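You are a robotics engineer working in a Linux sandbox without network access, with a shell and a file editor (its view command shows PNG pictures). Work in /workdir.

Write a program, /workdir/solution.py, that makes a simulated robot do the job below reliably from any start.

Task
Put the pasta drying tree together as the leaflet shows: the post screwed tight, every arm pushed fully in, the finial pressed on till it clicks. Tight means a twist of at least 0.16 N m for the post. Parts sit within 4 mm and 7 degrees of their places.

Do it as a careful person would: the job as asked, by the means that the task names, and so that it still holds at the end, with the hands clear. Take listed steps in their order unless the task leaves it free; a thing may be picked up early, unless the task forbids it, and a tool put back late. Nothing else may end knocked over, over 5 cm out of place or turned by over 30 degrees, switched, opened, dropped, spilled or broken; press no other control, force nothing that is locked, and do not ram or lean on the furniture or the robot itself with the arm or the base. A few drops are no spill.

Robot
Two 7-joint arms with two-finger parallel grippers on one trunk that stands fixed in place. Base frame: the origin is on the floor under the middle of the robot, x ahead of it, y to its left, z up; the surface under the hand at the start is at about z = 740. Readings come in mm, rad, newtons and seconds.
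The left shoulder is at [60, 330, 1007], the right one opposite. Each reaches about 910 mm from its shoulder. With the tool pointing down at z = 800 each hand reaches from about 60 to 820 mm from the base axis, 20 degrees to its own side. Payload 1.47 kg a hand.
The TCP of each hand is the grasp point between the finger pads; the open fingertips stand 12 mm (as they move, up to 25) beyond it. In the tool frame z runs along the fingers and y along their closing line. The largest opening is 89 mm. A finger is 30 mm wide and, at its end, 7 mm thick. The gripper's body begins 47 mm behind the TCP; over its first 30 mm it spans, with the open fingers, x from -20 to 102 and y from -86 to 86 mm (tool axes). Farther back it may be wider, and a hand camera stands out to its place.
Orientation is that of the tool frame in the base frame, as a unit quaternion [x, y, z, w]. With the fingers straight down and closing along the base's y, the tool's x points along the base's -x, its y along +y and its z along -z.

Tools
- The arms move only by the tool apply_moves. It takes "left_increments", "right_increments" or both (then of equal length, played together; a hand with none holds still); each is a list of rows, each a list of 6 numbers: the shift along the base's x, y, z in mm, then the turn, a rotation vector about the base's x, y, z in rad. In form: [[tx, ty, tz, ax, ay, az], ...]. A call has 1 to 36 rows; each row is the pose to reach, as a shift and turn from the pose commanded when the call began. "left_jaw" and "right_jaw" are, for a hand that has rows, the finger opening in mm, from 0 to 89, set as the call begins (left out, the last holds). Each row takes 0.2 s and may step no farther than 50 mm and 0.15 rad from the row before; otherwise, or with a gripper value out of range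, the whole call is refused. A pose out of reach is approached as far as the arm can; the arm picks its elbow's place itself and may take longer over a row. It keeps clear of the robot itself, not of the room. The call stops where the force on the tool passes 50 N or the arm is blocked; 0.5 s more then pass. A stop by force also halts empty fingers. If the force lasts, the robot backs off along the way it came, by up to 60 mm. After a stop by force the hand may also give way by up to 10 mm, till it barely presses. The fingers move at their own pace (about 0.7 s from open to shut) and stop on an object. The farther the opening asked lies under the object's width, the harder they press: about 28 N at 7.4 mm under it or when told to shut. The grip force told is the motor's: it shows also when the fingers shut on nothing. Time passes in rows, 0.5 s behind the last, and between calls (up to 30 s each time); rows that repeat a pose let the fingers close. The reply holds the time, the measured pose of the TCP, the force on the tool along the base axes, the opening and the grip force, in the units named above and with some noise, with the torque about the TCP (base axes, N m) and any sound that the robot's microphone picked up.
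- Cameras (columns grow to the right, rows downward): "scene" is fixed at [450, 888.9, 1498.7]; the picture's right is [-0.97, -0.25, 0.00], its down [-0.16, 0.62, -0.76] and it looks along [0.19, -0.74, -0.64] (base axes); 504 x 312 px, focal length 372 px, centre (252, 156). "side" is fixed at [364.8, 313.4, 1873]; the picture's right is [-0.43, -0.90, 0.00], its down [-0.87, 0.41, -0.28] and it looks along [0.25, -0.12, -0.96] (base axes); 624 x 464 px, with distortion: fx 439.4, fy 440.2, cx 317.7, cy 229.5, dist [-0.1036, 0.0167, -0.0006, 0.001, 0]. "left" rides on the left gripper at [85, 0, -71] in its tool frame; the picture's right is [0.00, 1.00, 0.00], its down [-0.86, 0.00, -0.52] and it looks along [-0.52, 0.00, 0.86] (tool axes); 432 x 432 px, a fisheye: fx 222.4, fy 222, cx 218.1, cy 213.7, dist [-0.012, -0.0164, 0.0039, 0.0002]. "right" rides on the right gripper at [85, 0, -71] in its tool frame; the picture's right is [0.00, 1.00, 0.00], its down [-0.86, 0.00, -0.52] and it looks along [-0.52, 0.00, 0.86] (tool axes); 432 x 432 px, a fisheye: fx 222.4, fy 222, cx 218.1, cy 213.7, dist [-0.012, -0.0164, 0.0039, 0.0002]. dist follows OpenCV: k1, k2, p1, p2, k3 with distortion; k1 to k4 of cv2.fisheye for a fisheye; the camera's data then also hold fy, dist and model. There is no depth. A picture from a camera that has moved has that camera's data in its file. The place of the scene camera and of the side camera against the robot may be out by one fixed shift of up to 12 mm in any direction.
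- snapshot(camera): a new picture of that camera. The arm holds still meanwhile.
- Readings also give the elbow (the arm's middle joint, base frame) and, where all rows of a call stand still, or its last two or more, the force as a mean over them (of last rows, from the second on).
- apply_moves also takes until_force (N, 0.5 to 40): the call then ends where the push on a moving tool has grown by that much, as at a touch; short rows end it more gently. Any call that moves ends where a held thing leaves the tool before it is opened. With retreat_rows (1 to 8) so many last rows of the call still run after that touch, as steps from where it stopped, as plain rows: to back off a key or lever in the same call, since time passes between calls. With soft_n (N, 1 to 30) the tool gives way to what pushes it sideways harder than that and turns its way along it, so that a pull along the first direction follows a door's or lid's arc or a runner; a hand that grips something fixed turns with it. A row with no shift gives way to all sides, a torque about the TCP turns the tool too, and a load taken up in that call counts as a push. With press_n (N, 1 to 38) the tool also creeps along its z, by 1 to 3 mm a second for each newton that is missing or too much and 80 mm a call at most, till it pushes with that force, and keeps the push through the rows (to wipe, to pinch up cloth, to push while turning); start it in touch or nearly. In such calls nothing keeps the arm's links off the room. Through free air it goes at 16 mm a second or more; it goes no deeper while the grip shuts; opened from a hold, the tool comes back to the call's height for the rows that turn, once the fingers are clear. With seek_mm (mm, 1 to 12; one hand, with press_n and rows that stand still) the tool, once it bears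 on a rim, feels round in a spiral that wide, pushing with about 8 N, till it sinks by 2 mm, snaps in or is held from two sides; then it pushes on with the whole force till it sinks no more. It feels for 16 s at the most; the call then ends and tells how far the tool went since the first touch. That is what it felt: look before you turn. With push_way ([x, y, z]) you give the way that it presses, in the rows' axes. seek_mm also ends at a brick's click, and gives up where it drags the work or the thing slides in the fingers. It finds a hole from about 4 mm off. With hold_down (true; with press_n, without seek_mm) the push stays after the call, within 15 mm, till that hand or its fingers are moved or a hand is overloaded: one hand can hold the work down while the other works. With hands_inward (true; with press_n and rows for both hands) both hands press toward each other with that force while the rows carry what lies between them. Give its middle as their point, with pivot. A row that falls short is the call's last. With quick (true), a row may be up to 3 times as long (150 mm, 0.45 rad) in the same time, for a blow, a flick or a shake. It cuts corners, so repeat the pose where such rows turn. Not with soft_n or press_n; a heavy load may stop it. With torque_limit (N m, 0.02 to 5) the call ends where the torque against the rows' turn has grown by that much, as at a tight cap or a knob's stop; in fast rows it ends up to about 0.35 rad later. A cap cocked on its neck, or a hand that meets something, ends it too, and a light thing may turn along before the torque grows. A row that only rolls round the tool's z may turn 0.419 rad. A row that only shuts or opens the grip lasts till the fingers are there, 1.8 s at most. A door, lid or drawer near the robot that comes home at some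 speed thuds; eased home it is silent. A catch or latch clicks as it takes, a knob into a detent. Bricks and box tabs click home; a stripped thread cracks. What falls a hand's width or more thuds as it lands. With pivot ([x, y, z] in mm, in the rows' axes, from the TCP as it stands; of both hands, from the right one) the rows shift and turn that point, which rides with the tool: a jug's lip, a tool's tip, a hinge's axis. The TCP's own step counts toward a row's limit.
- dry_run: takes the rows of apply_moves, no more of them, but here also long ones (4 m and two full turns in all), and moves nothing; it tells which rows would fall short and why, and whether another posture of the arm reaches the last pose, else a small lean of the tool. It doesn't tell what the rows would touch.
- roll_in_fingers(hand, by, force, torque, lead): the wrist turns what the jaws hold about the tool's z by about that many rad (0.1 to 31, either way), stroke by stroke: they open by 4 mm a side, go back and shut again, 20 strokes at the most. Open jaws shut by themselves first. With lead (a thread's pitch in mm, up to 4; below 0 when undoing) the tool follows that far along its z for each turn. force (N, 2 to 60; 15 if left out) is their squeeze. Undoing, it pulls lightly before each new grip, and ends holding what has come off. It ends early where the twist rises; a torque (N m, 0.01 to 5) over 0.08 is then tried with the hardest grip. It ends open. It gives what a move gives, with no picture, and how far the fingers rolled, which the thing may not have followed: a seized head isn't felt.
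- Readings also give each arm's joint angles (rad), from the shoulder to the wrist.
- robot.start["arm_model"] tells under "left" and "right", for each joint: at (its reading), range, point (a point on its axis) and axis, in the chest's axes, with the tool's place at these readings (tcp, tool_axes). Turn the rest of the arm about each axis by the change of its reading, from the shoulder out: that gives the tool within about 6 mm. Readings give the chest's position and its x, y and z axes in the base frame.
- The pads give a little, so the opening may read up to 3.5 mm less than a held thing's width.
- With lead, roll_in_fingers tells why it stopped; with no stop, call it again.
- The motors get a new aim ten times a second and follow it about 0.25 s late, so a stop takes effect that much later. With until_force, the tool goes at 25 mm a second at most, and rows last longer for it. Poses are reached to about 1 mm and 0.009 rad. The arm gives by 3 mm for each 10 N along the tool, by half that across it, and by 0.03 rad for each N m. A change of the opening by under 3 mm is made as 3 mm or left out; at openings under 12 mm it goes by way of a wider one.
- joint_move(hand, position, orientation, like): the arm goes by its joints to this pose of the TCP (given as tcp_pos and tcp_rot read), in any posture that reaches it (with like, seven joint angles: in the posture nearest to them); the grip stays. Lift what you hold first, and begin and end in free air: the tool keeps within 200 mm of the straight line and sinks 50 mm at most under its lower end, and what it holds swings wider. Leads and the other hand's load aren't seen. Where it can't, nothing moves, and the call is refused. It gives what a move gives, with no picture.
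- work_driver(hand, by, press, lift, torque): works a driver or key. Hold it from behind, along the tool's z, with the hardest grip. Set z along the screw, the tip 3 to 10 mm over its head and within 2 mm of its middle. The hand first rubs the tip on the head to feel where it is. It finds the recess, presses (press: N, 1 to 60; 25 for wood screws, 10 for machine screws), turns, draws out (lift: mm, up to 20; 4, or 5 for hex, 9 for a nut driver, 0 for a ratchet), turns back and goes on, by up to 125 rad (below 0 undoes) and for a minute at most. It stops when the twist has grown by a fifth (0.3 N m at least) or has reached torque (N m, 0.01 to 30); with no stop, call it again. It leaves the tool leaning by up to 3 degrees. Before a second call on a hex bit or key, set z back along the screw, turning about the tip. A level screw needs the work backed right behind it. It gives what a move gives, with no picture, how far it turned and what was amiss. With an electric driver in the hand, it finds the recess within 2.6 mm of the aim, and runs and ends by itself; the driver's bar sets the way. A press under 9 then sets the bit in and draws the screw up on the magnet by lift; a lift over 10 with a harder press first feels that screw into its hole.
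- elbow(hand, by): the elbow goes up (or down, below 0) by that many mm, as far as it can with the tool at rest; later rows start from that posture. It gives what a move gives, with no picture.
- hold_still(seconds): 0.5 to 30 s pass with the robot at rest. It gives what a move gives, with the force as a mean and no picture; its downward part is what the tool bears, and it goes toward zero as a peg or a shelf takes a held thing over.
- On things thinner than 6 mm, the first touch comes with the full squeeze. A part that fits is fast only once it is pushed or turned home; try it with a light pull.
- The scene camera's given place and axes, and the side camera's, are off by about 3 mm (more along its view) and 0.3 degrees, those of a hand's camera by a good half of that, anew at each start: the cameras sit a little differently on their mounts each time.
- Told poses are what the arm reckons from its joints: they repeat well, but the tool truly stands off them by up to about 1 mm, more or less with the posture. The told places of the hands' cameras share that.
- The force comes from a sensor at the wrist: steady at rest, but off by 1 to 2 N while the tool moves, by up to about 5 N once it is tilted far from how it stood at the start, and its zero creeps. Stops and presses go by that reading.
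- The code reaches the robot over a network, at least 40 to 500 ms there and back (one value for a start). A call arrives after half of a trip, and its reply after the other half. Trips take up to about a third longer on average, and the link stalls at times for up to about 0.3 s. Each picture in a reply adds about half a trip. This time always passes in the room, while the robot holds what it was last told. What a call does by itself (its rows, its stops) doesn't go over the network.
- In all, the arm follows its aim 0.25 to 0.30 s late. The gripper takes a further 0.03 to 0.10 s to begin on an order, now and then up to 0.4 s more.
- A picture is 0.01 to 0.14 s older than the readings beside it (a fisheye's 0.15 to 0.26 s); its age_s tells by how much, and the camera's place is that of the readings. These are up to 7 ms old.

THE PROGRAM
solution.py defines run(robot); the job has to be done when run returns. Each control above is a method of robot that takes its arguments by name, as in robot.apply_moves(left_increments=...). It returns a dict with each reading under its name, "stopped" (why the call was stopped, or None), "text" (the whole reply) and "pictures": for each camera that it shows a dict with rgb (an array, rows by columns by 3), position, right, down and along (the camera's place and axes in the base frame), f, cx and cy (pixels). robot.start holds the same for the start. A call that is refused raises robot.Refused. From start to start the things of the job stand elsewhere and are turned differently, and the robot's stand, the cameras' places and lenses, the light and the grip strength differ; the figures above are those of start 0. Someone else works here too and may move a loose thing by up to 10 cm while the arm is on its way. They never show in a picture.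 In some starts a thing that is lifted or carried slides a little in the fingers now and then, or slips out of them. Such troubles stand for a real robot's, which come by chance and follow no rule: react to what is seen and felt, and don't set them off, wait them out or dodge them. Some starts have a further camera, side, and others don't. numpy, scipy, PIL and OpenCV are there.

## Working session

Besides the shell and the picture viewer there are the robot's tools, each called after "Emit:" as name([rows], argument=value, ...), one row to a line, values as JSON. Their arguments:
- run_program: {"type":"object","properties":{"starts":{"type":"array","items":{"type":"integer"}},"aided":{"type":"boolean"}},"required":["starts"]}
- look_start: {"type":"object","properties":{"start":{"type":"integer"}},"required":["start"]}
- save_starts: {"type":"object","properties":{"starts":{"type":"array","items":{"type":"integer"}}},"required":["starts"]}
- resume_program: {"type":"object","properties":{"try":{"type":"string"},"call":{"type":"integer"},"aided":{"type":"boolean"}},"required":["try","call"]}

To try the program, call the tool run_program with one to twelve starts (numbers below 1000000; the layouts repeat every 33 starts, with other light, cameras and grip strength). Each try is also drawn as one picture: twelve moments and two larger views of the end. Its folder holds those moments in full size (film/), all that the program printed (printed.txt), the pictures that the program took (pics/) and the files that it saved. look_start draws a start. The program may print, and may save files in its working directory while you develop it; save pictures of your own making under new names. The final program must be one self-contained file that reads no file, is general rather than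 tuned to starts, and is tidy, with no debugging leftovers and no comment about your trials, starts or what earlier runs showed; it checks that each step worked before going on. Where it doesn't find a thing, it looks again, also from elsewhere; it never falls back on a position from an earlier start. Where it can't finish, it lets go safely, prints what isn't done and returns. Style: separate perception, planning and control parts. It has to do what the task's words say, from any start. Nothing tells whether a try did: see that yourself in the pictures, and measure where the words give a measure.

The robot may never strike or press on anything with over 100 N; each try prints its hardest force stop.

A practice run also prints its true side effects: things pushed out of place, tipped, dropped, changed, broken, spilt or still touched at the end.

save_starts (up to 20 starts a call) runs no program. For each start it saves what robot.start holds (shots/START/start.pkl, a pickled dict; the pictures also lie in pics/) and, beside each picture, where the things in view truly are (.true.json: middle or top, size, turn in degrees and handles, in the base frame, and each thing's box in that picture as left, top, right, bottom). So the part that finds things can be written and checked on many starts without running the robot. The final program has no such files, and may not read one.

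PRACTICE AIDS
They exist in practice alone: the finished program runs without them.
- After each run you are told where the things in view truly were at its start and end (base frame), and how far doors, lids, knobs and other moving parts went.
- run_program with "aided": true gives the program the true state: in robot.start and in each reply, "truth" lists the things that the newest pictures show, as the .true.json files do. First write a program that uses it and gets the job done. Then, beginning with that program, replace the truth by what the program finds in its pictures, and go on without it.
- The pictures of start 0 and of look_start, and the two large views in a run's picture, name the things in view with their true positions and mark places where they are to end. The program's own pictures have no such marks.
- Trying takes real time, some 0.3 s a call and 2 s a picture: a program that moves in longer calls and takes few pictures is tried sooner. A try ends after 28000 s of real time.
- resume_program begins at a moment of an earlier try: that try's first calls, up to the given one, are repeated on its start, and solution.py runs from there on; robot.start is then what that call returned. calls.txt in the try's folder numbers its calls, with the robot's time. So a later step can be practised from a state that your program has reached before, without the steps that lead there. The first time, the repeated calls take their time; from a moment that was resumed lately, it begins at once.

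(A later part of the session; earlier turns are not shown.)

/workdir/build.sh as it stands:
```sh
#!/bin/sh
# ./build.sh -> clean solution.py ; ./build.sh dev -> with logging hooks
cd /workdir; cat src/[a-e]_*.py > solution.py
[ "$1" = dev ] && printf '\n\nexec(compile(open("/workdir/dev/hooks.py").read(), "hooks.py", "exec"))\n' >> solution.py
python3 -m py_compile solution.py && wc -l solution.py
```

```bash
cd /workdir; sed -n 341,660p src/b_perception.py
```

```text
def find_table_edges(views):
    """The table's front edge and the wall behind it, as x at y = 0, and their common slope dx/dy."""
    spots = grid((200, 1300), (-360, 361), 6.0)
    points = np.concatenate([spots, np.full(spots.shape[:2] + (1,), TABLE)], -1)
    votes = seen_by = 0
    for view in views:
        value, seen = view.read("table", view.project(points))
        votes, seen_by = votes + value * seen, seen_by + seen
    bare = cv2.blur((votes / np.maximum(seen_by, 1)).astype(np.float32), (1, 3)) > 0.45
    seen = cv2.erode((seen_by > 0).astype(np.uint8), np.ones((7, 1))) > 0
    rises = np.diff(bare.astype(int), axis=0) * seen[1:]
    edges = []
    for slope in np.linspace(-0.15, 0.15, 31):
        bins = np.round((spots[1:, :, 0] - 3 - slope * spots[1:, :, 1]) / 6).astype(int)
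        counts = np.convolve(np.bincount(bins.ravel(), rises.ravel()), (0.7, 1, 0.7), "same")
        xs = 6.0 * np.arange(len(counts))
        front, back = np.argmax(counts * (xs < 600)), np.argmax(-counts * (xs > 750))
        edges.append((counts[front] - counts[back], xs[front], xs[back], slope))
    return max(edges)[1:]


def find_leaflet(views):
    """The middle of the leaflet's lower front edge and the heading toward its back, or None."""
    spots = grid((550, 1000), (-600, 601), 6.0).reshape(-1, 2)
    middles = np.column_stack([spots, np.full(len(spots), TABLE)])
    half, lean = LEAFLET_WIDTH / 2, LEAFLET_LEAN / LEAFLET_HEIGHT
    across = np.linspace(-half + 12, half - 12, 13)
    sheet = np.array([(lean * z, y, z) for y in across for z in (10, 30)])
    before = np.array([(-12, y, 0) for y in across])
    beside = np.array([(lean * 8, y, 8) for y in (-half - 14, half + 14)])

    def whiteness(points):
        readings = [view.read("white", view.project(points)) for view in views]
        return sum(value * seen for value, seen in readings) / (sum(seen for _, seen in readings) + 0.05)

    middles = middles[(whiteness(middles + (5, 0, 10)) > 0.4) & (whiteness(middles - 15 * X) < 0.6)]
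    best = (0.3, None)
    for heading in np.radians(np.arange(-25, 25.1, 1.5)) if len(middles) else ():
        on, front, ends = (whiteness(middles[:, None] + probes @ turn(heading * UP).T).mean(1)
                           for probes in (sheet, before, beside))
        score = on * (1 - front) * (1 - 0.9 * ends)
        if score.max() > best[0]:
            best = (score.max(), (middles[score.argmax()], heading))
    return best[1]


def head_surface(pose, angles, heights):
    """Points on the upright head, and the surface's normals there."""
    normals = level(angles) @ turn_onto(UP, pose.axis).T
    return pose.point(heights) + HEAD.radius * normals, normals


def find_hole_pattern(view, pose):
    """The heading of the head's lowest hole, and how far it stands out from the other headings."""
    step = np.radians(2.5)
    angles, heights = np.meshgrid(np.arange(144) * step, np.arange(18.0, 160.0))
    points, normals = head_surface(pose, angles, heights)
    shade, seen = view.read("shade", view.project(points))
    seen &= (unit(view.position - points) * normals).sum(-1) > 0.25
    shade = np.ma.array(shade, mask=~seen)
    # The grain runs lengthwise, so each line of the surface is measured against its own trend.
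    shade -= np.ma.median(shade, 0)
    trend = np.ma.median(shade, 1)
    rows = ~np.ma.getmaskarray(trend)
    if rows.sum() < 30:
        return 0.0, 0.0
    shade -= np.polyval(np.polyfit(heights[rows, 0], trend[rows], 2), heights)
    marked = ramp(np.abs(shade.filled(0)), 0.1, 0.3) - 0.35 * seen
    mouths = np.zeros(angles.shape)
    for height, angle in zip(HOLE_HEIGHTS, HOLE_ANGLES):
        mouths += np.hypot(heights - height, HEAD.radius * wrap(angles - angle)) < HOLE_RADIUS
    scores = np.array([(marked * np.roll(mouths, index, 1)).sum() for index in range(144)])
    best = scores.argmax()
    others = scores[np.abs(wrap((np.arange(144) - best) * step)) > 0.5]
    return best * step, (scores[best] - max(others.max(), 0)) / (mouths.sum() / 8)


def fit_hole(view, pose, hole, heading):
    """A hole's heading, how much higher it looks than it should, and the share of its upper edge that shows."""
    around = np.linspace(0, 2 * np.pi, 48, endpoint=False)
    mouth, _ = head_surface(pose, heading + np.arcsin(HOLE_RADIUS * np.cos(around) / HEAD.radius),
                            HOLE_HEIGHTS[hole] + HOLE_RADIUS * np.sin(around))
    upper, pivot = np.sin(around) > 0.1, pose.point(HOLE_HEIGHTS[hole])

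    def fit(rise):
        def contour(view, rotation, shift):
            loop = mouth @ rotation.T + shift + rise * UP
            return loop[upper], view.normals(loop)[1][upper]

        rotation, shift, share = align([view], contour, pivot, freedom([2 * UP], [0.15 * pose.axis]),
                                       "shade", 0.08, swell=0.3)
        return heading + turn_vector(rotation) @ pose.axis, rise + (rotation @ pivot + shift - pivot)[2], share

    return max(map(fit, (0, 4, -3)), key=lambda found: found[2])


def find_arm_pattern(views, world):
    """The heading of the head's lowest hole from the arms fitted so far, and how well each arm shows."""
    headings = np.radians(np.arange(0, 360, 1.5))
    scores = []
    for arm in world.fitted_arms():
        outward = level(headings + HOLE_ANGLES[arm.hole])
        middles = world.on_axis(arm.pose.foot[2]) + (ARM_START + DOWEL.length / 2) * outward
        scores.append(match(views, DOWEL, middles, outward))
    best = np.argmax(np.mean(scores, 0) - 0.04 * np.abs(wrap(headings - world.hole_heading)))
    return headings[best], np.array(scores)[:, best]


class Eyes:
    """Takes pictures, and keeps what is known of the world true to them."""

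    def __init__(self, robot, hands, world):
        self.robot, self.hands, self.world = robot, hands, world

    def hand_view(self, hand, picture=None):
        view = View(picture or hand.picture(), hand.rotation @ hand.mount_error)
        own = np.vstack([finger_balls(hand.opening), BODY_BALLS])
        view.hide_balls(np.vstack([place_balls(own, hand.rotation, hand.position), hand.other.balls()]))
        return view

    def fixed_view(self, camera):
        view = View(self.robot.snapshot(camera=camera)["pictures"][camera])
        view.hide_balls(np.vstack([hand.balls() for hand in self.hands]))
        return view

    def apart(self, views, part):
        """The views with the known parts hidden that would be taken for this one or stand before it."""
        world = self.world
        for hand in self.hands:
            if hand.part:
                hand.part.pose = hand.held_pose

        def layers(view):
            before = part.pose is None
            for other in sorted(world.parts("loose", "fitted", "held"), key=lambda other: (
                    other.state == "held", other is not world.base,
                    -length((other.middle - view.position)[:2]).round(1), other.middle[2])):
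                hide = other is not part and (before or other.shape.colour == part.shape.colour)
                before |= other is part
                yield from ((cloud, hide) for cloud in other.clouds())

        return [view.masked(layers(view)) for view in views]

    def learn_room(self):
        """From the lookouts: how the hands' cameras sit, and where the table and the leaflet are."""
        start, views = self.robot.start, []
        for hand in self.hands:
            picture = hand.picture()
            shots = [(picture, hand.rotation, hand.position, hand.opening)]
            if hand.side in start["pictures"]:
                shots.append((start["pictures"][hand.side],
                              Rotation.from_quat(start[hand.side + "_tcp_rot"]).as_matrix(),
                              np.array(start[hand.side + "_tcp_pos"]), start[hand.side + "_gripper_width"]))
            error, share = find_mount_error(shots)
            if share > 0.3:
                hand.mount_error = error
            views.append(self.hand_view(hand, picture))
        self.world.front, self.world.wall, self.world.slope = find_table_edges(views)
        self.world.leaflet = find_leaflet(views)
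        return views

    def colours(self, views, part):
        """How much of a part's colour shows at those points of its axis that are in sight."""
        points = part.pose.point(np.linspace(0.1, 0.9, 12) * part.shape.length)
        readings = [view.read(part.shape.colour, view.project(points)) for view in self.apart(views, part)]
        return np.concatenate([colour[seen] for colour, seen in readings])

    def shows(self, view, part):
        """Whether enough of a part's outline is in sight to measure it."""
        view = self.apart([view], part)[0]
        return view.edges(part.shape.colour + " edge", *view.contour(part.clouds()), 7, 0)[2].mean() > 0.25

    def is_gone(self, views, part):
        colours = self.colours(views, part)
        return len(colours) > 3 and colours.mean() < 0.5

    def confirm(self, views):
        """Forget the places of parts that are seen not to be there."""
        world = self.world
        for part in world.parts("loose"):
            score = match(self.apart(views, part), part.shape, part.middle[None], part.pose.axis[None])[0]
            if part.doubted or (score < 0.45 and self.is_gone(views, part)):
                part.pose, part.doubted = None, False
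        if world.base.pose is None:
            for part in world.parts("fitted"):
                part.pose = None

    def search(self, views):
        """Look for the parts whose places are not known; tells whether all are known then."""
        world = self.world
        spots = grid((250, 1200), (-640, 641), 5.0).reshape(-1, 2)
        spots = spots[world.inside_table(spots) > 0]
        if world.leaflet is not None:
            edge, heading = world.leaflet
            local = (spots - edge[:2]) @ turn(heading * UP)[:2, :2]
            spots = spots[(local[:, 0] < 0) | (np.abs(local[:, 1]) > LEAFLET_WIDTH / 2 + 40)]
        for shape, ways in RESTING.items():
            lost = [part for part in world.kit if part.shape is shape and part.pose is None and part.state == "loose"]
            if lost:
                bare, astray = self.apart(views, lost[0]), any(part.astray for part in lost)
                found = [(score - 0.05 * rank, pose) for rank, way in enumerate(ways if astray else ways[:1])
                         for score, pose in find_parts(bare, shape, spots, *way, len(lost)) if score > 1.15]
                for _, pose in sorted(found, key=lambda item: -item[0]):
                    if lost and self.is_vacant(shape, pose):
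                        part = lost.pop()
                        part.astray = astray
                        self.note(part, pose)
        return all(part.pose is not None for part in world.kit)

    def is_vacant(self, shape, pose):
        middle = pose.point(shape.length / 2)
        ball = np.append(middle, min(shape.radius, 12))
        return all(solid.gap(ball) > (-10 if other.shape is BASE else -4)
                   and (other.shape is not shape or length((other.middle - middle)[:2]) > 15)
                   for other in self.world.parts("loose", "fitted") for solid in other.solids(0))

    def note(self, part, pose):
        world = self.world
        part.pose = pose
        if part is world.base:
            world.place_tree(pose.foot)
        elif part.shape is DOWEL and not part.astray:
            world.slots = [slot for slot in world.slots
                           if length(slot.point(DOWEL.length / 2) - part.middle) > 20] + [pose]

    def find_near(self, view, part, radius):
        """Measure a loose part at or around its last place; tells whether it was found."""
        views, shape = self.apart([view], part), part.shape
        score, share, pose = fit_resting(views, shape, part.pose)
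        if share < 0.85:
            spots = part.middle[:2] + grid((-radius, radius + 1), (-radius, radius + 1), 5.0).reshape(-1, 2)
            found = find_parts(views, shape, spots, part.middle[2], not part.pose.upright)
            if found and found[0][0] > score + 0.05:
                score, pose = found[0]
            if score < 1.1 and share < 0.7:
                return False
        self.note(part, pose.reversed(shape.length) if shape is DOWEL and pose.axis @ part.pose.axis < 0 else pose)
        return True

    def follow(self, view, part):
        """Measure a loose part from close by, and see whether others in view have been moved."""
        if self.shows(view, part) and not self.find_near(view, part, 20):
            part.doubted = True
            raise Setback(f"the {part.shape.name} is not where it was")
        for other in self.world.parts("loose"):
            if other is not part and other.shape is not DOWEL and length(other.middle - view.position) < 420:
                if self.is_gone([view], other):
                    self.find_near(view, other, 120)

    def triangulate(self, views, part):
        """Measure how a part has come to rest."""
        if self.find_near(views[0], part, 35):
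            pose, share = fit_in_space(self.apart(views, part), part.shape, part.pose)
            if share > 0.5:
                part.pose = pose

    def measure_held(self, hand, view, touched=False):
        """Measure how a part sits between the pads. A touch has told how far it has slid along its axis."""
        part, (x, y, z), axis = hand.part, hand.rotation.T, hand.held_pose.axis
        # Of a slim part, one picture cannot tell a slide along its axis from a sag.
        across, pitch = (2.5, 0.04) if part.shape is not DOWEL else (1.0, 0.06) if touched else (0.3, 0.006)
        ways = freedom([(0.3 if touched else 2.5) * axis, 0.4 * y, across * np.cross(axis, y)],
                       [pitch * y, 0.005 * x, 0.005 * z])
        pose, share = fit_part(self.apart([view], part), part.shape, hand.held_pose, ways, hand.position,
                               (-1, 30 if part.shape is DOWEL else np.inf))
        if share > 0.5:
            hand.in_hand = pose.seen_from(hand.rotation, hand.position)

    def measure_head(self, view, ways, above=-1.0):
        """Measure where the fitted head stands, from its outline above this height."""
        head = self.world.head
        pose, share = fit_part(self.apart([view], head), HEAD, head.pose, freedom(ways), span=(above, np.inf))
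        if share > 0.45:
            self.world.place_tree(pose.foot)
        elif self.is_gone([view], head):
            self.world.base.doubted = True
            raise Setback("the head is not where it was")

    def measure_holes(self, view):
        """Find which way the holes of the bare head face; tells whether that was clear."""
        heading, margin = find_hole_pattern(self.apart([view], self.world.head)[0], self.world.head.pose)
        if margin > 0.4:
            self.world.turn_head(heading)
        return margin > 0.4

    def measure_hole(self, view, hole):
        """Measure which way a hole faces; returns how much higher it looks than it should."""
        world = self.world
        heading, rise, share = fit_hole(self.apart([view], world.head)[0], world.head.pose, hole,
                                        world.hole_heading + HOLE_ANGLES[hole])
        if share < 0.5:
            if not world.fitted_arms():
                world.turn_head(None)
            raise Setback("the next hole is not where it should be")
        world.turn_head(heading - HOLE_ANGLES[hole])
        return rise

    def measure_arms(self, views):
        """Find which way the fitted arms point."""
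        heading, scores = find_arm_pattern(views, self.world)
        if scores.mean() > 0.2:
            self.world.turn_head(heading)

    def protrusion(self, views, arm):
        """Measure a fitted arm; returns how far it stands out more than it should, or None if it is not there."""
        ways = freedom([8 * arm.pose.axis, 0.5 * np.cross(UP, arm.pose.axis)], [0.04 * UP])
        pose, share = fit_part(self.apart(views, arm), DOWEL, arm.pose, ways, arm.pose.foot, (HOLE_DEPTH, np.inf))
        if share < 0.4:
            return None if self.is_gone(views, arm) else 0.0
        protrusion = (pose.foot - arm.pose.foot) @ arm.pose.axis
        self.world.turn_head(heading_of(pose.axis) - HOLE_ANGLES[arm.hole])
        return protrusion
```

```bash
cd /workdir; ./build.sh; cat dev/mock.py; cat dev/resume.json
```

```text
2369 solution.py
from common import *
LAY=pickle.load(open('/workdir/dev/layouts.pkl','rb'))
class Refused(Exception): pass
class O:
    def __init__(s,sh,pose): s.shape,s.pose,s.on,s.by=sh,pose,None,None
class Mock:
    Refused=Refused
    def __init__(m,s,log=False,move=None,drop=None):
        d=start(s); m.d=d; L=LAY[s%33]; m.L=L; m.log=log; m.t=0; m.n=0; m.npic=0; m.warn={}; m.rng=np.random.default_rng(s); m.move=move; m.drop=drop; m.grips=0
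        m.obj=[O(NAMES[n],Pose(f,a)) for n,f,a,y in L['obj']]; g=lambda sh:[o for o in m.obj if o.shape is sh][0]
        m.base,m.post,m.head,m.fin=g(BASE),g(POST),g(HEAD),g(FINIAL); m.yaw=np.radians([y for n,f,a,y in L['obj'] if 'head' in n][0]+180); m.screw=0
        m.arm={h:Arm(d,h) for h in SIDES}; m.q={h:np.array(d[h+'_joint angles'],float) for h in SIDES}; m.w={h:88.7 for h in SIDES}; m.has={h:None for h in SIDES}; m.tq={h:0 for h in SIDES}; m.braced=False; m.snap=False; m.snapn=12 if s%3 else 20; m.creep=()
        m.cam={}
        for h in SIDES:
            P=d['pictures'][h]; R,p=tool(d,h); m.cam[h]=(np.array([P[k] for k in('right','down','along')])@R,R.T@(np.array(P['position'])-p))
        m.rests=[o.pose for o in m.obj if o.shape is DOWEL]
        m.start={**d,**m.read(),'pictures':{c:m.render(c) for c in('left','right')}|{c:None for c in('scene','side')}}
    def pose(m,h): R,p=m.arm[h].forward(m.q[h][None])[:2]; return R[0],p[0]
    def read(m,stopped=None,**k):
        r={'stopped':stopped,'clock':m.t,**k}
        for h in SIDES:
            R,p=m.pose(h); r.update({h+'_tcp_pos':p,h+'_tcp_rot':Rotation.from_matrix(R).as_quat(),h+'_joint angles':m.q[h].copy(),h+'_gripper_width':m.w[h],h+'_contact_force':np.zeros(3),h+'_ft_torque':m.tq[h]*UP})
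        return r
    def render(m,c):
        P=dict(m.d['pictures'][c])
        if c in SIDES:
            R,p=m.pose(c); A=m.cam[c][0]@R.T; P.update(right=A[0],down=A[1],along=A[2],position=p+R@m.cam[c][1])
        H,W=P['rgb'].shape[:2]; P['rgb']=np.full((H,W,3),(90,115,85),np.uint8); v=View(P); u=(np.stack(np.meshgrid(np.arange(W),np.arange(H)),-1)-v.centre)/v.focal; r=length(u)+1e-9
        ray=(np.dstack([u*(np.sin(r*(1+.012*r*r+.012*r**4))/r)[...,None],np.cos(r*(1+.012*r*r+.012*r**4))]) if v.fisheye else np.dstack([u,np.ones((H,W))]))@v.axes
        t=(TABLE-v.position[2])/np.minimum(ray[...,2],-1e-3); G=v.position+ray*t[...,None]; fr,wall,sl=m.L['edges']
        im=P['rgb'].copy(); im[(G[...,0]<fr)|(abs(G[...,1])>700)]=(60,45,45); im[G[...,0]>wall]=(190,185,170)
        polys=[]
        def add(cloud,col,bias=0):
            if ((cloud-v.position)@v.axes[2]).max()>0: polys.append((length(cloud.mean(0)-v.position)+bias,v.project(v.outline(cloud)),col))
        if m.L['leaf']:
            e,hd=m.L['leaf']; s=level(hd+np.pi/2)*210; up=LEAFLET_LEAN*level(hd)+265*UP
            add(np.array([e+a*s+b*up for a in np.linspace(-1,1,9) for b in np.linspace(0,1,9)]),(225,222,205),2000)
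        for o in m.obj:
            for cl in (FITTED_DOWEL if o.shape is DOWEL and o.on else o.shape).clouds(o.pose): add(cl,(90,50,30) if o.shape is HEAD else (200,155,95),900 if o.shape is BASE else 0)
        hd=m.head.pose; dh=min(length(cl.mean(0)-v.position) for cl in HEAD.clouds(hd)[:1])
        if m.head.on:
            for z,a in zip(HOLE_HEIGHTS,HOLE_ANGLES+m.yaw):
                ar=np.linspace(0,6.28,24); M,N=head_surface(hd,a+np.arcsin(6.5*np.cos(ar)/21),z+6.5*np.sin(ar))
                if (unit(v.position-M)*N).sum(-1).min()>0: polys.append((dh-0.1,v.project(M),(25,15,10)))
        for h in SIDES:
            R,p=m.pose(h); tip,i=fingertip(m.w[h]),m.w[h]/2+.35
            for sg in(1,-1): add(np.array(list(itertools.product((-15,15),(sg*i,sg*(i+7)),(tip-40,tip))))@R.T+p,(22,22,22),-30)
        for _,pl,col in sorted(polys,key=lambda x:-x[0]): cv2.fillPoly(im,[np.round(pl*16).astype(np.int32)],col,cv2.LINE_8,4)
        P['rgb']=np.clip(cv2.GaussianBlur(im,(0,0),0.8)+m.rng.normal(0,2,im.shape),0,255).astype(np.uint8); return P
    def snapshot(m,camera):
        m.npic+=1; P=m.render(camera); m.lastpic=P; return m.read(pictures={camera:P})
    def w_(m,k,v=None):
        if k not in m.warn: m.warn[k]=(m.n,v); m.log and print('   WARN',k,v)
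    def tree(m):
        c=m.base.pose.foot
        if m.post.on: m.post.pose=Pose(at_height(c,BASE_TOP+max(0,5-m.screw/6.283*1.25)),UP)
        if m.head.on: m.head.pose=Pose(at_height(c,SHOULDER),UP)
        if m.fin.on: m.fin.pose=Pose(at_height(c,HEAD_TOP),UP)
        for o in m.obj:
            if o.shape is DOWEL and o.on:
                u=level(m.yaw+HOLE_ANGLES[o.on-1]); o.pose=Pose(at_height(c,SHOULDER+HOLE_HEIGHTS[o.on-1])+u*o.r,unit(u-0.033*UP))
    def setq(m,h,q):
        R0,p0=m.pose(h); m.q[h]=q; R,p=m.pose(h); o=m.has[h]; a=turn_vector(R@R0.T)[2]
        if (q<m.arm[h].low-0.15).any() or (q>m.arm[h].high+0.15).any(): m.w_('joint limit '+h,q)
        if o is m.base: o.pose=o.pose.shifted((p-p0)*(1,1,0))
        elif o is m.post and o.on: m.screw=min(m.screw-a,8*np.pi); m.tq[h]=-0.3 if m.screw>=8*np.pi and m.braced and a<-0.01 else 0
        elif o is m.head and o.on: m.yaw+=a
        elif o and o.shape is DOWEL and o.on: o.r=max(ARM_START,o.r+(p-p0)@o.pose.axis)
        elif o: o.pose=o.by.moved(R,p)
        m.tree()
        if m.move and o is None:
            t=m.move[0](m)
            if length(t.pose.point(t.shape.length/2)-p)<m.move[1]:
                for _ in range(200):
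                    c=t.pose.shifted(level(m.rng.uniform(0,6.3))*m.rng.uniform(40,100)); B=part_balls(t.shape,c) if t.shape is not BASE else np.array([[*c.point(13),95]])
                    if c.foot[0]>m.L['edges'][0]+60 and all(so.gap(B).min()>10 for x in m.obj if x is not t for so in Part(x.shape,x.pose).solids(0)): t.pose=c; break
                m.move=None
        if m.drop and o and not o.on and m.grips==m.drop and p[2]>m.zg+60 and o is not m.base:
            c=o.pose.point(o.shape.length/2); u=level(m.rng.uniform(0,6.3))
            for k in range(200):
                q_=Pose(at_height(c+m.rng.normal(0,10+k,3),TABLE+o.shape.radius)-u*o.shape.length/2,u)
                if q_.foot[0]>m.L['edges'][0]+60 and all(so.gap(part_balls(o.shape,q_)).min()>8 for x in m.obj if x is not o for so in Part(x.shape,x.pose).solids(0)) and all(length(r.point(80)-q_.point(o.shape.length/2))>130 for r in m.rests): break
            o.pose=q_; m.has[h]=None; m.w[h]=0; m.drop=None
        B=m.arm[h].balls(q[None],hand_balls(m.w[h]))[0]; ot='left' if h=='right' else 'right'; B2=m.arm[ot].balls(m.q[ot][None],hand_balls(m.w[ot]))[0]
        g=(cdist(B[:,:3],B2[:,:3])-B[:,3:]-B2[:,3]).min()
        if g<5: m.w_('arm-arm',round(g))
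        if (B[:,2]-B[:,3]).min()<TABLE-.5: m.w_('table')
        Bh=part_balls(o.shape,o.pose)-(0,0,0,0.25*o.shape.radius) if o and not o.on and o is not m.base else None
        for x in m.obj:
            if x is m.has[h] or length(x.pose.foot-p)>600: continue
            so=Part(x.shape,x.pose).solids(0); g=min(s.gap(B).min() for s in so)
            if g<-1.5 and not (m.w[h]<5 and x.on and x.shape in (DOWEL,FINIAL) and g>-4): m.w_(f'{h} hits {x.shape.name}',round(g))
            if Bh is not None and not(x.on or x is m.base) and min(s.gap(Bh).min() for s in so)<-1: m.w_(f'held {o.shape.name} hits {x.shape.name}')
    def tip(m,o): return min((o.pose,o.pose.reversed(160)),key=lambda q:length((q.foot-m.base.pose.foot)[:2]))
    def contact(m,h):
        o=m.has[h]; R,p=m.pose(h); c=m.base.pose.foot
        if o is None:
            if m.w[h]>5: return False
            f=p+R@(-15,0,25); f2=p+R@(0,0,25)
            if length((f-c)[:2])<89 and f[2]<=BASE_TOP: m.braced=True; return True
            if m.fin.on and length((f2-c)[:2])<10: return f2[2]<=HEAD_TOP+36
            e=p+R@(15,0,25)
            for x in m.obj:
                if x.shape is DOWEL and x.on:
                    d=e-x.pose.point(160)
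                    if length(d)<5 and d@x.pose.axis<0: x.r=max(ARM_START,x.r+d@x.pose.axis); m.tree(); m.w_('pushed %d'%x.on,round(length(d),1)); return x.r<=ARM_START
            return bool(m.post.on) and length((f2-c)[:2])<10 and f2[2]<=m.post.pose.foot[2]+134
        if o.shape is DOWEL and m.head.on and o.pose.foot[2]>880:
            q=m.tip(o); d=q.foot-c; r=d@unit(q.axis*(1,1,0))
            if r>21: return False
            k=np.argmin(abs(q.foot[2]-SHOULDER-HOLE_HEIGHTS)); u=level(m.yaw+HOLE_ANGLES[k]); e=np.hypot(q.foot[2]-SHOULDER-HOLE_HEIGHTS[k],np.cross(u,d)[2])
            if r>19: m.err=e
            if e>2 and not o.on: m.w_(f'rim {k}',round(e,1)); return True
            return r<=ARM_START
        for t,z,dp,tol in((m.post,771,7,1.5),(m.head,SHOULDER,24,3),(m.fin,HEAD_TOP+1,9,0.7)):
            e=length((o.pose.foot-c)[:2])
            if o is t and e<20:
                if e>tol and o.pose.foot[2]<=z+dp: m.w_('rim '+o.shape.name,round(e,1)); return True
                return o.pose.foot[2]<=z
        return np.vstack(o.shape.clouds(o.pose))[:,2].min()<=(754 if o.shape is DOWEL else TABLE)
    def jaw(m,h,w):
        R,p=m.pose(h); o=m.has[h]; c=m.base.pose.foot
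        if w>m.w[h]:
            m.w[h]=w; m.has[h]=None; m.tq[h]=0
            if o and not o.on and o is not m.base:
                if o.shape is DOWEL and o.pose.foot[2]>880:
                    q=m.tip(o); o.on=1+int(np.argmin(abs(q.foot[2]-SHOULDER-HOLE_HEIGHTS))); o.r=(q.foot-c)@q.axis
                elif length((o.pose.foot-c)[:2])<4: o.on=1
                else:
                    low=np.vstack(o.shape.clouds(o.pose))[:,2].min()-(754 if o.shape is DOWEL else TABLE)
                    if low>1.5: m.w_('dropped '+o.shape.name,low)
                m.tree()
            return
        if o: return
        for x in m.obj:
            al=np.arange(0,38 if x is m.base else x.shape.length,1.); Q=x.pose.seen_from(R,p); P=Q.point(al); rad=np.where(al>26,4.,0) if x is m.base else x.shape.radius_at(al)
            ok=(abs(P[:,0])<15)&(P[:,2]<fingertip(2*rad.max()))&(P[:,2]>-20)&(abs(P[:,1])+rad<m.w[h]/2+.5)&(rad>0)
            if ok.any() and 2*rad[ok].max()>w:
                i=np.flatnonzero(ok)[ok.sum()//2]; m.w[h]=2*rad[ok].max()-.4; m.has[h]=x
                if not x.on and x is not m.base: a=unit(Q.axis*(1,0,1)); x.by=Pose(P[i]*(1,0,1)-al[i]*a,a); x.pose=x.by.moved(R,p); m.grips+=1; m.zg=p[2]
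                return
        m.w[h]=w
    def apply_moves(m,**k):
        h='left' if 'left_increments' in k else 'right'; rows=np.array(k[h+'_increments']); m.n+=1; m.t+=0.6+.2*len(rows); R0,p0=m.pose(h); stopped=None; ex={}
        st=np.diff(np.vstack([np.zeros(6),rows]),axis=0); roll=not rows[:,:5].any()
        if len(rows)>36 or length(st[:,:3]).max()>50 or length(st[:,3:]).max()>(0.419 if roll else 0.15): raise Refused('row too long')
        if h+'_jaw' in k: m.jaw(h,k[h+'_jaw'])
        if m.has[h] is None and not k.get('hold_down') and m.w[h]<5: m.braced=False
        if 'seek_mm' in k: o=m.has[h]; rows=np.array([[*(m.base.pose.foot-o.pose.foot)[:2],-z,0,0,0] for z in np.arange(0,30,.5)])
        elif 'press_n' in k:
            rows=np.array([[*(np.array(k['push_way'])*z),0,0,0] for z in np.arange(0,30,.5)])
            if (m.fin.on or m.has[h] is m.fin) and k['press_n']>m.snapn and k['push_way'][2]<-.9:
                ex['heard']='snap'; m.snap=True
                for x in m.obj:
                    if x.shape is DOWEL and x.on in m.creep: x.r+=4
                m.tree()
        elif 'until_force' in k: rows=np.outer(np.linspace(0,1,int(length(rows[-1,:3])/(0.6 if m.has[h] or m.w[h]<5 else 8))+2)[1:],rows[-1])
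        for r in rows if rows.any() else ():
            q,ok=m.arm[h].solve(m.q[h][None],(turn(r[3:])@R0)[None],(p0+r[:3])[None],1)
            for _ in range(6):
                R,p=m.arm[h].forward(q)[:2]
                if length(p[0]-p0-r[:3])<0.05: break
                q=m.arm[h].solve(q,(turn(r[3:])@R0)[None],(p0+r[:3]+(p0+r[:3]-p[0])/(length(p0+r[:3]-p[0])+1e-9)*1.6*0)[None],2)[0] if length(p[0]-p0-r[:3])>1.6 else m.fine(h,q,turn(r[3:])@R0,p0+r[:3])
            m.setq(h,q[0])
            if ('until_force' in k or 'press_n' in k) and m.contact(h): stopped='force' if 'until_force' in k else None; break
            if 'torque_limit' in k and m.tq[h]: stopped='torque'; break
        if m.log: print(m.n,h,'move',len(rows),m.pose(h)[1],round(m.w[h],1),{a:b for a,b in k.items() if 'incr' not in a},stopped)
        return m.read(stopped,**ex)
    def fine(m,h,q,R,p):
        r,x,P,A=m.arm[h].forward(q); e=np.r_[(p-x[0])/300,turn_vector(R@r[0].T)]; J=np.hstack([np.cross(A[0],x[0]-P[0])/300,A[0]]).T
        return q+np.linalg.lstsq(J,e,rcond=1e-3)[0]
    def joint_move(m,hand,position,orientation,like):
        m.n+=1; q0=m.q[hand]; q1=np.array(like); m.t+=.6+abs(q1-q0).max()/.8
        for q in np.linspace(q0,q1,int(abs(q1-q0).max()*12)+2)[1:]: m.setq(hand,q)
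        if m.log: print(m.n,hand,'joint',np.array(position),q1)
        return m.read()
    def ok(m): return m.post.on and m.screw>=8*np.pi and m.head.on and m.snap and sorted(o.on or 0 for o in m.obj if o.shape is DOWEL)==list(range(1,9)) and max(o.r for o in m.obj if o.shape is DOWEL)<ARM_START+2
if __name__=='__main__':
    import io,contextlib,traceback
    log='-v' in sys.argv; opt=dict(a.split('=') for a in sys.argv[1:] if '=' in a)
    for s in [int(a) for a in sys.argv[1:] if a.isdigit()]:
        mv=(lambda m:getattr(m,opt['move']),130) if 'move' in opt else None
        m=Mock(s,log,mv,int(opt.get('drop',0))); t0=time.time(); out=io.StringIO(); m.creep=eval(opt.get('creep','()'))
        try:
            with contextlib.redirect_stdout(sys.stdout if log else out): S.run(m)
        except Exception: traceback.print_exc()
        msgs=[l for l in out.getvalue().split('\n') if l and not l.startswith(('Arm ','The '))]
        print(s,'OK' if m.ok() else 'FAIL',f'sim {m.t:.0f}s calls {m.n} pics {m.npic} cpu {time.time()-t0:.0f}s grips {m.grips}',m.warn,list(dict.fromkeys(msgs)),flush=True)cat: dev/resume.json: No such file or directory
```

```bash
cd /workdir/dev; (OMP_NUM_THREADS=1 timeout 550 python3 mock.py 0 11 29 3 5 > /tmp/m1.txt 2>&1 & OMP_NUM_THREADS=1 timeout 550 python3 mock.py 7 9 15 19 32 > /tmp/m2.txt 2>&1; wait); tail -n 30 /tmp/m1.txt /tmp/m2.txt
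```

```text
==> /tmp/m1.txt <==
0 OK sim 595s calls 344 pics 58 cpu 32s grips 12 {} []
11 OK sim 576s calls 340 pics 56 cpu 26s grips 12 {} []
29 OK sim 600s calls 347 pics 57 cpu 30s grips 12 {'rim finial': (333, np.float64(0.8))} []
3 OK sim 594s calls 354 pics 60 cpu 34s grips 12 {} []
5 OK sim 550s calls 324 pics 55 cpu 26s grips 11 {} []

==> /tmp/m2.txt <==
7 OK sim 557s calls 327 pics 55 cpu 34s grips 11 {} []
9 OK sim 542s calls 322 pics 53 cpu 31s grips 11 {} []
15 OK sim 605s calls 345 pics 58 cpu 27s grips 12 {} []
19 OK sim 551s calls 325 pics 55 cpu 29s grips 11 {} []
32 OK sim 576s calls 340 pics 57 cpu 28s grips 12 {} []
```

```bash
cd /workdir; ./build.sh dev
```

```text
2372 solution.py
```

Emit:
run_program(starts=[11,29,1,4,6,8,10,12], aided=true)

```text
start 11: the program ran to its end; ended at 689 s after 429 calls; force stops 0; side effects: none; picture: runs/023_start11/film.png
truly, at the start (base frame, mm): round tree base middle [703.0, -4.0, 759.0], turned -80.0 degrees; drilled head middle [542.0, -34.0, 826.0], turned 147.0 degrees; dowel arm middle [571.0, 363.0, 760.0], turned -101.0 degrees; dowel arm middle [576.0, -311.0, 760.0], turned -102.0 degrees; dowel arm middle [614.0, 354.0, 760.0], turned -101.0 degrees; dowel arm middle [619.0, -321.0, 760.0], turned -102.0 degrees; dowel arm middle [658.0, 346.0, 760.0], turned -101.0 degrees; dowel arm middle [662.0, -330.0, 760.0], turned -102.0 degrees; dowel arm middle [701.0, 337.0, 760.0], turned -101.0 degrees; dowel arm middle [705.0, -340.0, 760.0], turned -102.0 degrees; post middle [808.0, 184.0, 761.0], turned 178.0 degrees; ball finial middle [681.0, 145.0, 758.0], turned -128.0 degrees; dowel rest middle [641.0, -326.0, 750.0], turned -102.0 degrees; dowel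 rest middle [636.0, 350.0, 750.0], turned -101.0 degrees
truly, at the end (base frame, mm): round tree base middle [584.0, -3.0, 759.0], turned -27.0 degrees; drilled head middle [584.0, -3.0, 962.0], turned -135.0 degrees; dowel arm middle [511.0, -2.0, 926.0], turned -1.0 degrees; dowel arm middle [655.0, -2.0, 990.0], turned 1.0 degrees; dowel arm middle [635.0, 48.0, 909.0], turned 45.0 degrees; dowel arm middle [586.0, -74.0, 1022.0], turned -88.0 degrees; dowel arm middle [633.0, -55.0, 941.0], turned 133.0 degrees; dowel arm middle [532.0, 46.0, 1006.0], turned 137.0 degrees; dowel arm middle [580.0, 68.0, 958.0], turned -87.0 degrees; dowel arm middle [534.0, -55.0, 974.0], turned -134.0 degrees; post middle [584.0, -3.0, 833.0], turned -162.0 degrees; ball finial middle [584.0, -3.0, 1056.0], turned -99.0 degrees
The post is tight, at 0.23 N m.
The finial has clicked.
The tree is put together.

start 29: the program ran to its end; ended at 675 s after 397 calls; force stops 0; side effects: none; picture: runs/023_start29/film.png
truly, at the start (base frame, mm): round tree base middle [626.0, 62.0, 759.0], turned -101.0 degrees; drilled head middle [517.0, -316.0, 826.0], turned 131.0 degrees; dowel arm middle [544.0, 284.0, 760.0], turned -57.0 degrees; dowel arm middle [592.0, -330.0, 760.0], turned -89.0 degrees; dowel arm middle [581.0, 308.0, 760.0], turned -57.0 degrees; dowel arm middle [636.0, -329.0, 760.0], turned -89.0 degrees; dowel arm middle [618.0, 333.0, 760.0], turned -57.0 degrees; dowel arm middle [680.0, -328.0, 760.0], turned -89.0 degrees; dowel arm middle [654.0, 357.0, 760.0], turned -57.0 degrees; dowel arm middle [724.0, -327.0, 760.0], turned -89.0 degrees; post middle [856.0, -31.0, 761.0], turned -60.0 degrees; ball finial middle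 [463.0, -154.0, 758.0], turned -168.0 degrees; dowel rest middle [599.0, 321.0, 750.0], turned -57.0 degrees
truly, at the end (base frame, mm): round tree base middle [532.0, 19.0, 759.0], turned -91.0 degrees; drilled head middle [533.0, 19.0, 962.0], turned 27.0 degrees; dowel arm middle [1073.0, -127.0, 746.0], turned -116.0 degrees; dowel arm middle [601.0, -3.0, 926.0], turned -18.0 degrees; dowel arm middle [596.0, 52.0, 974.0], turned 27.0 degrees; dowel arm middle [500.0, 83.0, 942.0], turned 117.0 degrees; dowel arm middle [566.0, -45.0, 1006.0], turned 118.0 degrees; dowel arm middle [468.0, -13.0, 909.0], turned -153.0 degrees; dowel arm middle [465.0, 43.0, 990.0], turned -19.0 degrees; dowel arm middle [511.0, -49.0, 957.0], turned -107.0 degrees; post middle [532.0, 19.0, 833.0], turned 94.0 degrees; ball finial middle [463.0, -154.0, 758.0], turned -168.0 degrees
Setback: the post slipped out of the fingers.
The post is tight, at 0.23 N m.
Setback: the arm slipped out of the fingers.
Setback: the arm is out of reach.
Setback: the arm is out of reach.
Setback: the arm is out of reach.
Setback: the arm is out of reach.
Setback: the arm is out of reach.
Setback: the arm is out of reach.
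Setback: the arm is out of reach.
Setback: the arm is out of reach.
Setback: the arm is out of reach.
Not done: only 7 of 8 arms are in; the arms have not been looked over; the finial is not on the head; the finial has not clicked.

start 1: the program ran to its end; ended at 785 s after 460 calls; force stops 0; side effects: none; picture: runs/023_start1/film.png
truly, at the start (base frame, mm): round tree base middle [629.0, -76.0, 759.0], turned 159.0 degrees; drilled head middle [756.0, 99.0, 826.0], turned -82.0 degrees; dowel arm middle [528.0, 305.0, 760.0], turned -125.0 degrees; dowel arm middle [675.0, -402.0, 760.0], turned -56.0 degrees; dowel arm middle [564.0, 280.0, 760.0], turned -125.0 degrees; dowel arm middle [712.0, -377.0, 760.0], turned -56.0 degrees; dowel arm middle [600.0, 254.0, 760.0], turned -125.0 degrees; dowel arm middle [748.0, -352.0, 760.0], turned -56.0 degrees; dowel arm middle [635.0, 229.0, 760.0], turned -125.0 degrees; dowel arm middle [784.0, -328.0, 760.0], turned -56.0 degrees; post middle [832.0, 163.0, 761.0], turned 93.0 degrees; ball finial middle [554.0, -289.0, 758.0], turned 52.0 degrees; dowel rest middle [582.0, 267.0, 750.0], turned -125.0 degrees; dowel rest middle [730.0, -365.0, 750.0], turned -56.0 degrees
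truly, at the end (base frame, mm): round tree base middle [540.0, 0.0, 759.0], turned 148.0 degrees; drilled head middle [541.0, 0.0, 962.0], turned 24.0 degrees; dowel arm middle [607.0, -26.0, 926.0], turned 159.0 degrees; dowel arm middle [605.0, 31.0, 974.0], turned -154.0 degrees; dowel arm middle [475.0, -30.0, 910.0], turned -155.0 degrees; dowel arm middle [515.0, -67.0, 958.0], turned 70.0 degrees; dowel arm middle [566.0, 66.0, 1022.0], turned 69.0 degrees; dowel arm middle [474.0, 24.0, 990.0], turned -21.0 degrees; dowel arm middle [511.0, 65.0, 942.0], turned -66.0 degrees; dowel arm middle [571.0, -65.0, 1006.0], turned 115.0 degrees; post middle [540.0, 0.0, 833.0], turned 77.0 degrees; ball finial middle [541.0, 0.0, 1056.0], turned 82.0 degrees
The post is tight, at 0.28 N m.
Setback: the arm slipped out of the fingers.
Setback: the arm has to be taken in another way.
The finial has clicked.
The tree is put together.

start 4: the program ran to its end; ended at 700 s after 385 calls; force stops 0; side effects: none; picture: runs/023_start4/film.png
truly, at the start (base frame, mm): round tree base middle [503.0, 55.0, 759.0], turned -28.0 degrees; drilled head middle [770.0, -50.0, 826.0], turned 64.0 degrees; dowel arm middle [476.0, 350.0, 760.0], turned -126.0 degrees; dowel arm middle [501.0, -260.0, 760.0], turned -106.0 degrees; dowel arm middle [512.0, 324.0, 760.0], turned -126.0 degrees; dowel arm middle [544.0, -272.0, 760.0], turned -106.0 degrees; dowel arm middle [547.0, 298.0, 760.0], turned -126.0 degrees; dowel arm middle [586.0, -284.0, 760.0], turned -106.0 degrees; dowel arm middle [582.0, 272.0, 760.0], turned -126.0 degrees; dowel arm middle [628.0, -296.0, 760.0], turned -106.0 degrees; post middle [714.0, 239.0, 761.0], turned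 -127.0 degrees; ball finial middle [534.0, -133.0, 758.0], turned -43.0 degrees; dowel rest middle [565.0, -278.0, 750.0], turned -106.0 degrees; dowel rest middle [529.0, 311.0, 750.0], turned -126.0 degrees
truly, at the end (base frame, mm): round tree base middle [501.0, 56.0, 759.0], turned -140.0 degrees; drilled head middle [501.0, 56.0, 962.0], turned 27.0 degrees; dowel arm middle [522.0, 124.0, 1022.0], turned -107.0 degrees; dowel arm middle [480.0, -12.0, 958.0], turned -107.0 degrees; dowel arm middle [535.0, -7.0, 1006.0], turned 118.0 degrees; dowel arm middle [570.0, 35.0, 926.0], turned -18.0 degrees; dowel arm middle [433.0, 78.0, 990.0], turned -17.0 degrees; dowel arm middle [468.0, 120.0, 942.0], turned 117.0 degrees; dowel arm middle [565.0, 89.0, 974.0], turned -152.0 degrees; dowel arm middle [437.0, 23.0, 909.0], turned -152.0 degrees; post middle [501.0, 56.0, 833.0], turned -67.0 degrees; ball finial middle [501.0, 56.0, 1056.0], turned -43.0 degrees; dowel rest middle [529.0, 311.0, 750.0], turned -126.0 degrees
The post is tight, at 0.22 N m.
The finial has clicked.
The tree is put together.

start 6: the program ran to its end; ended at 747 s after 424 calls; force stops 0; side effects: none; picture: runs/023_start6/film.png
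truly, at the start (base frame, mm): round tree base middle [626.0, 96.0, 759.0], turned -22.0 degrees; drilled head middle [441.0, 96.0, 826.0], turned 75.0 degrees; dowel arm middle [580.0, 437.0, 760.0], turned -71.0 degrees; dowel arm middle [559.0, -142.0, 760.0], turned -128.0 degrees; dowel arm middle [622.0, 451.0, 760.0], turned -71.0 degrees; dowel arm middle [593.0, -169.0, 760.0], turned -128.0 degrees; dowel arm middle [663.0, 466.0, 760.0], turned -71.0 degrees; dowel arm middle [628.0, -196.0, 760.0], turned -128.0 degrees; dowel arm middle [705.0, 480.0, 760.0], turned -71.0 degrees; dowel arm middle [662.0, -224.0, 760.0], turned -128.0 degrees; post middle [829.0, -50.0, 761.0], turned 62.0 degrees; ball finial middle [436.0, -140.0, 758.0], turned 29.0 degrees; dowel rest middle [611.0, -183.0, 750.0], turned -128.0 degrees
truly, at the end (base frame, mm): round tree base middle [553.0, 33.0, 759.0], turned 47.0 degrees; drilled head middle [554.0, 33.0, 962.0], turned -145.0 degrees; dowel arm middle [594.0, -27.0, 942.0], turned 124.0 degrees; dowel arm middle [541.0, -37.0, 1022.0], turned -100.0 degrees; dowel arm middle [614.0, 74.0, 909.0], turned 34.0 degrees; dowel arm middle [624.0, 20.0, 989.0], turned -10.0 degrees; dowel arm middle [567.0, 103.0, 958.0], turned 79.0 degrees; dowel arm middle [514.0, 92.0, 1006.0], turned 125.0 degrees; dowel arm middle [483.0, 45.0, 926.0], turned -10.0 degrees; dowel arm middle [495.0, -8.0, 974.0], turned -145.0 degrees; post middle [553.0, 33.0, 833.0], turned 3.0 degrees; ball finial middle [554.0, 33.0, 1056.0], turned 44.0 degrees
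The post is tight, at 0.22 N m.
The finial has clicked.
The tree is put together.

start 8: the program ran to its end; ended at 1140 s after 713 calls; force stops 0; side effects: none; picture: runs/023_start8/film.png
truly, at the start (base frame, mm): round tree base middle [481.0, 157.0, 759.0], turned 119.0 degrees; drilled head middle [536.0, -106.0, 826.0], turned 118.0 degrees; dowel arm middle [601.0, 391.0, 760.0], turned -74.0 degrees; dowel arm middle [612.0, -149.0, 760.0], turned -96.0 degrees; dowel arm middle [644.0, 403.0, 760.0], turned -74.0 degrees; dowel arm middle [656.0, -154.0, 760.0], turned -96.0 degrees; dowel arm middle [686.0, 415.0, 760.0], turned -74.0 degrees; dowel arm middle [700.0, -159.0, 760.0], turned -96.0 degrees; dowel arm middle [728.0, 427.0, 760.0], turned -74.0 degrees; dowel arm middle [743.0, -164.0, 760.0], turned -96.0 degrees; post middle [697.0, 247.0, 761.0], turned 8.0 degrees; ball finial middle [448.0, -65.0, 758.0], turned -64.0 degrees; dowel rest middle [678.0, -157.0, 750.0], turned -96.0 degrees; dowel rest middle [665.0, 409.0, 750.0], turned -74.0 degrees
truly, at the end (base frame, mm): round tree base middle [479.0, 114.0, 759.0], turned -15.0 degrees; drilled head middle [479.0, 114.0, 962.0], turned -121.0 degrees; dowel arm middle [461.0, 184.0, 958.0], turned -75.0 degrees; dowel arm middle [416.0, 149.0, 1006.0], turned 151.0 degrees; dowel arm middle [541.0, 77.0, 941.0], turned -31.0 degrees; dowel arm middle [408.0, 96.0, 925.0], turned -165.0 degrees; dowel arm middle [443.0, 53.0, 974.0], turned 60.0 degrees; dowel arm middle [497.0, 46.0, 1022.0], turned -75.0 degrees; dowel arm middle [548.0, 133.0, 990.0], turned -164.0 degrees; dowel arm middle [516.0, 177.0, 909.0], turned 59.0 degrees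; post middle [479.0, 114.0, 833.0], turned -151.0 degrees; ball finial middle [479.0, 114.0, 1056.0], turned -26.0 degrees
Setback: the post does not go onto its pin.
Setback: the post does not go onto its pin.
Setback: the post slipped out of the fingers.
Setback: the post has to be taken in another way.
The post is tight, at 0.24 N m.
Setback: the arm slipped out of the fingers.
Setback: the next hole is not where it should be.
Setback: the arm slipped out of the fingers.
Setback: the right hand did not get hold of the finial.
The finial has clicked.
The tree is put together.

start 10: the program ran to its end; ended at 634 s after 379 calls; force stops 0; side effects: none; picture: runs/023_start10/film.png
truly, at the start (base frame, mm): round tree base middle [583.0, 63.0, 759.0], turned 110.0 degrees; drilled head middle [795.0, -93.0, 826.0], turned 43.0 degrees; dowel arm middle [632.0, 333.0, 760.0], turned -58.0 degrees; dowel arm middle [545.0, -164.0, 760.0], turned -95.0 degrees; dowel arm middle [669.0, 356.0, 760.0], turned -58.0 degrees; dowel arm middle [588.0, -168.0, 760.0], turned -95.0 degrees; dowel arm middle [707.0, 379.0, 760.0], turned -58.0 degrees; dowel arm middle [632.0, -171.0, 760.0], turned -95.0 degrees; dowel arm middle [744.0, 402.0, 760.0], turned -58.0 degrees; dowel arm middle [676.0, -175.0, 760.0], turned -95.0 degrees; post middle [483.0, 352.0, 761.0], turned -156.0 degrees; ball finial middle [880.0, -72.0, 758.0], turned -82.0 degrees; dowel rest middle [610.0, -169.0, 750.0], turned -95.0 degrees
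truly, at the end (base frame, mm): round tree base middle [493.0, 70.0, 759.0], turned 4.0 degrees; drilled head middle [493.0, 70.0, 962.0], turned 43.0 degrees; dowel arm middle [495.0, 141.0, 1022.0], turned -92.0 degrees; dowel arm middle [565.0, 67.0, 925.0], turned -2.0 degrees; dowel arm middle [542.0, 18.0, 1006.0], turned 133.0 degrees; dowel arm middle [490.0, -2.0, 958.0], turned -92.0 degrees; dowel arm middle [422.0, 74.0, 990.0], turned -3.0 degrees; dowel arm middle [444.0, 123.0, 941.0], turned 133.0 degrees; dowel arm middle [546.0, 118.0, 974.0], turned -138.0 degrees; dowel arm middle [440.0, 21.0, 909.0], turned -137.0 degrees; post middle [493.0, 70.0, 833.0], turned -20.0 degrees; ball finial middle [493.0, 70.0, 1056.0], turned -52.0 degrees
The post is tight, at 0.27 N m.
The finial has clicked.
The tree is put together.

start 12: the program ran to its end; ended at 685 s after 378 calls; force stops 0; side effects: none; picture: runs/023_start12/film.png
truly, at the start (base frame, mm): round tree base middle [518.0, 69.0, 759.0], turned -88.0 degrees; drilled head middle [377.0, -177.0, 826.0], turned -24.0 degrees; dowel arm middle [387.0, 292.0, 760.0], turned -55.0 degrees; dowel arm middle [513.0, -180.0, 760.0], turned -63.0 degrees; dowel arm middle [423.0, 317.0, 760.0], turned -55.0 degrees; dowel arm middle [552.0, -160.0, 760.0], turned -63.0 degrees; dowel arm middle [460.0, 342.0, 760.0], turned -55.0 degrees; dowel arm middle [591.0, -141.0, 760.0], turned -63.0 degrees; dowel arm middle [496.0, 367.0, 760.0], turned -55.0 degrees; dowel arm middle [631.0, -121.0, 760.0], turned -63.0 degrees; post middle [732.0, 41.0, 761.0], turned -103.0 degrees; ball finial middle [372.0, -10.0, 758.0], turned -113.0 degrees; dowel rest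 middle [572.0, -150.0, 750.0], turned -63.0 degrees; dowel rest middle [441.0, 329.0, 750.0], turned -55.0 degrees
truly, at the end (base frame, mm): round tree base middle [518.0, 68.0, 759.0], turned -53.0 degrees; drilled head middle [518.0, 68.0, 962.0], turned 30.0 degrees; dowel arm middle [540.0, 136.0, 1022.0], turned -108.0 degrees; dowel arm middle [588.0, 50.0, 926.0], turned -15.0 degrees; dowel arm middle [554.0, 7.0, 1006.0], turned 120.0 degrees; dowel arm middle [483.0, 131.0, 942.0], turned 119.0 degrees; dowel arm middle [449.0, 87.0, 990.0], turned -15.0 degrees; dowel arm middle [500.0, -1.0, 958.0], turned -105.0 degrees; dowel arm middle [580.0, 105.0, 974.0], turned 31.0 degrees; dowel arm middle [455.0, 33.0, 909.0], turned -151.0 degrees; post middle [518.0, 68.0, 833.0], turned -25.0 degrees; ball finial middle [518.0, 68.0, 1056.0], turned -83.0 degrees; dowel rest middle [441.0, 329.0, 750.0], turned -55.0 degrees
The post is tight, at 0.27 N m.
The finial has clicked.
The tree is put together.
```

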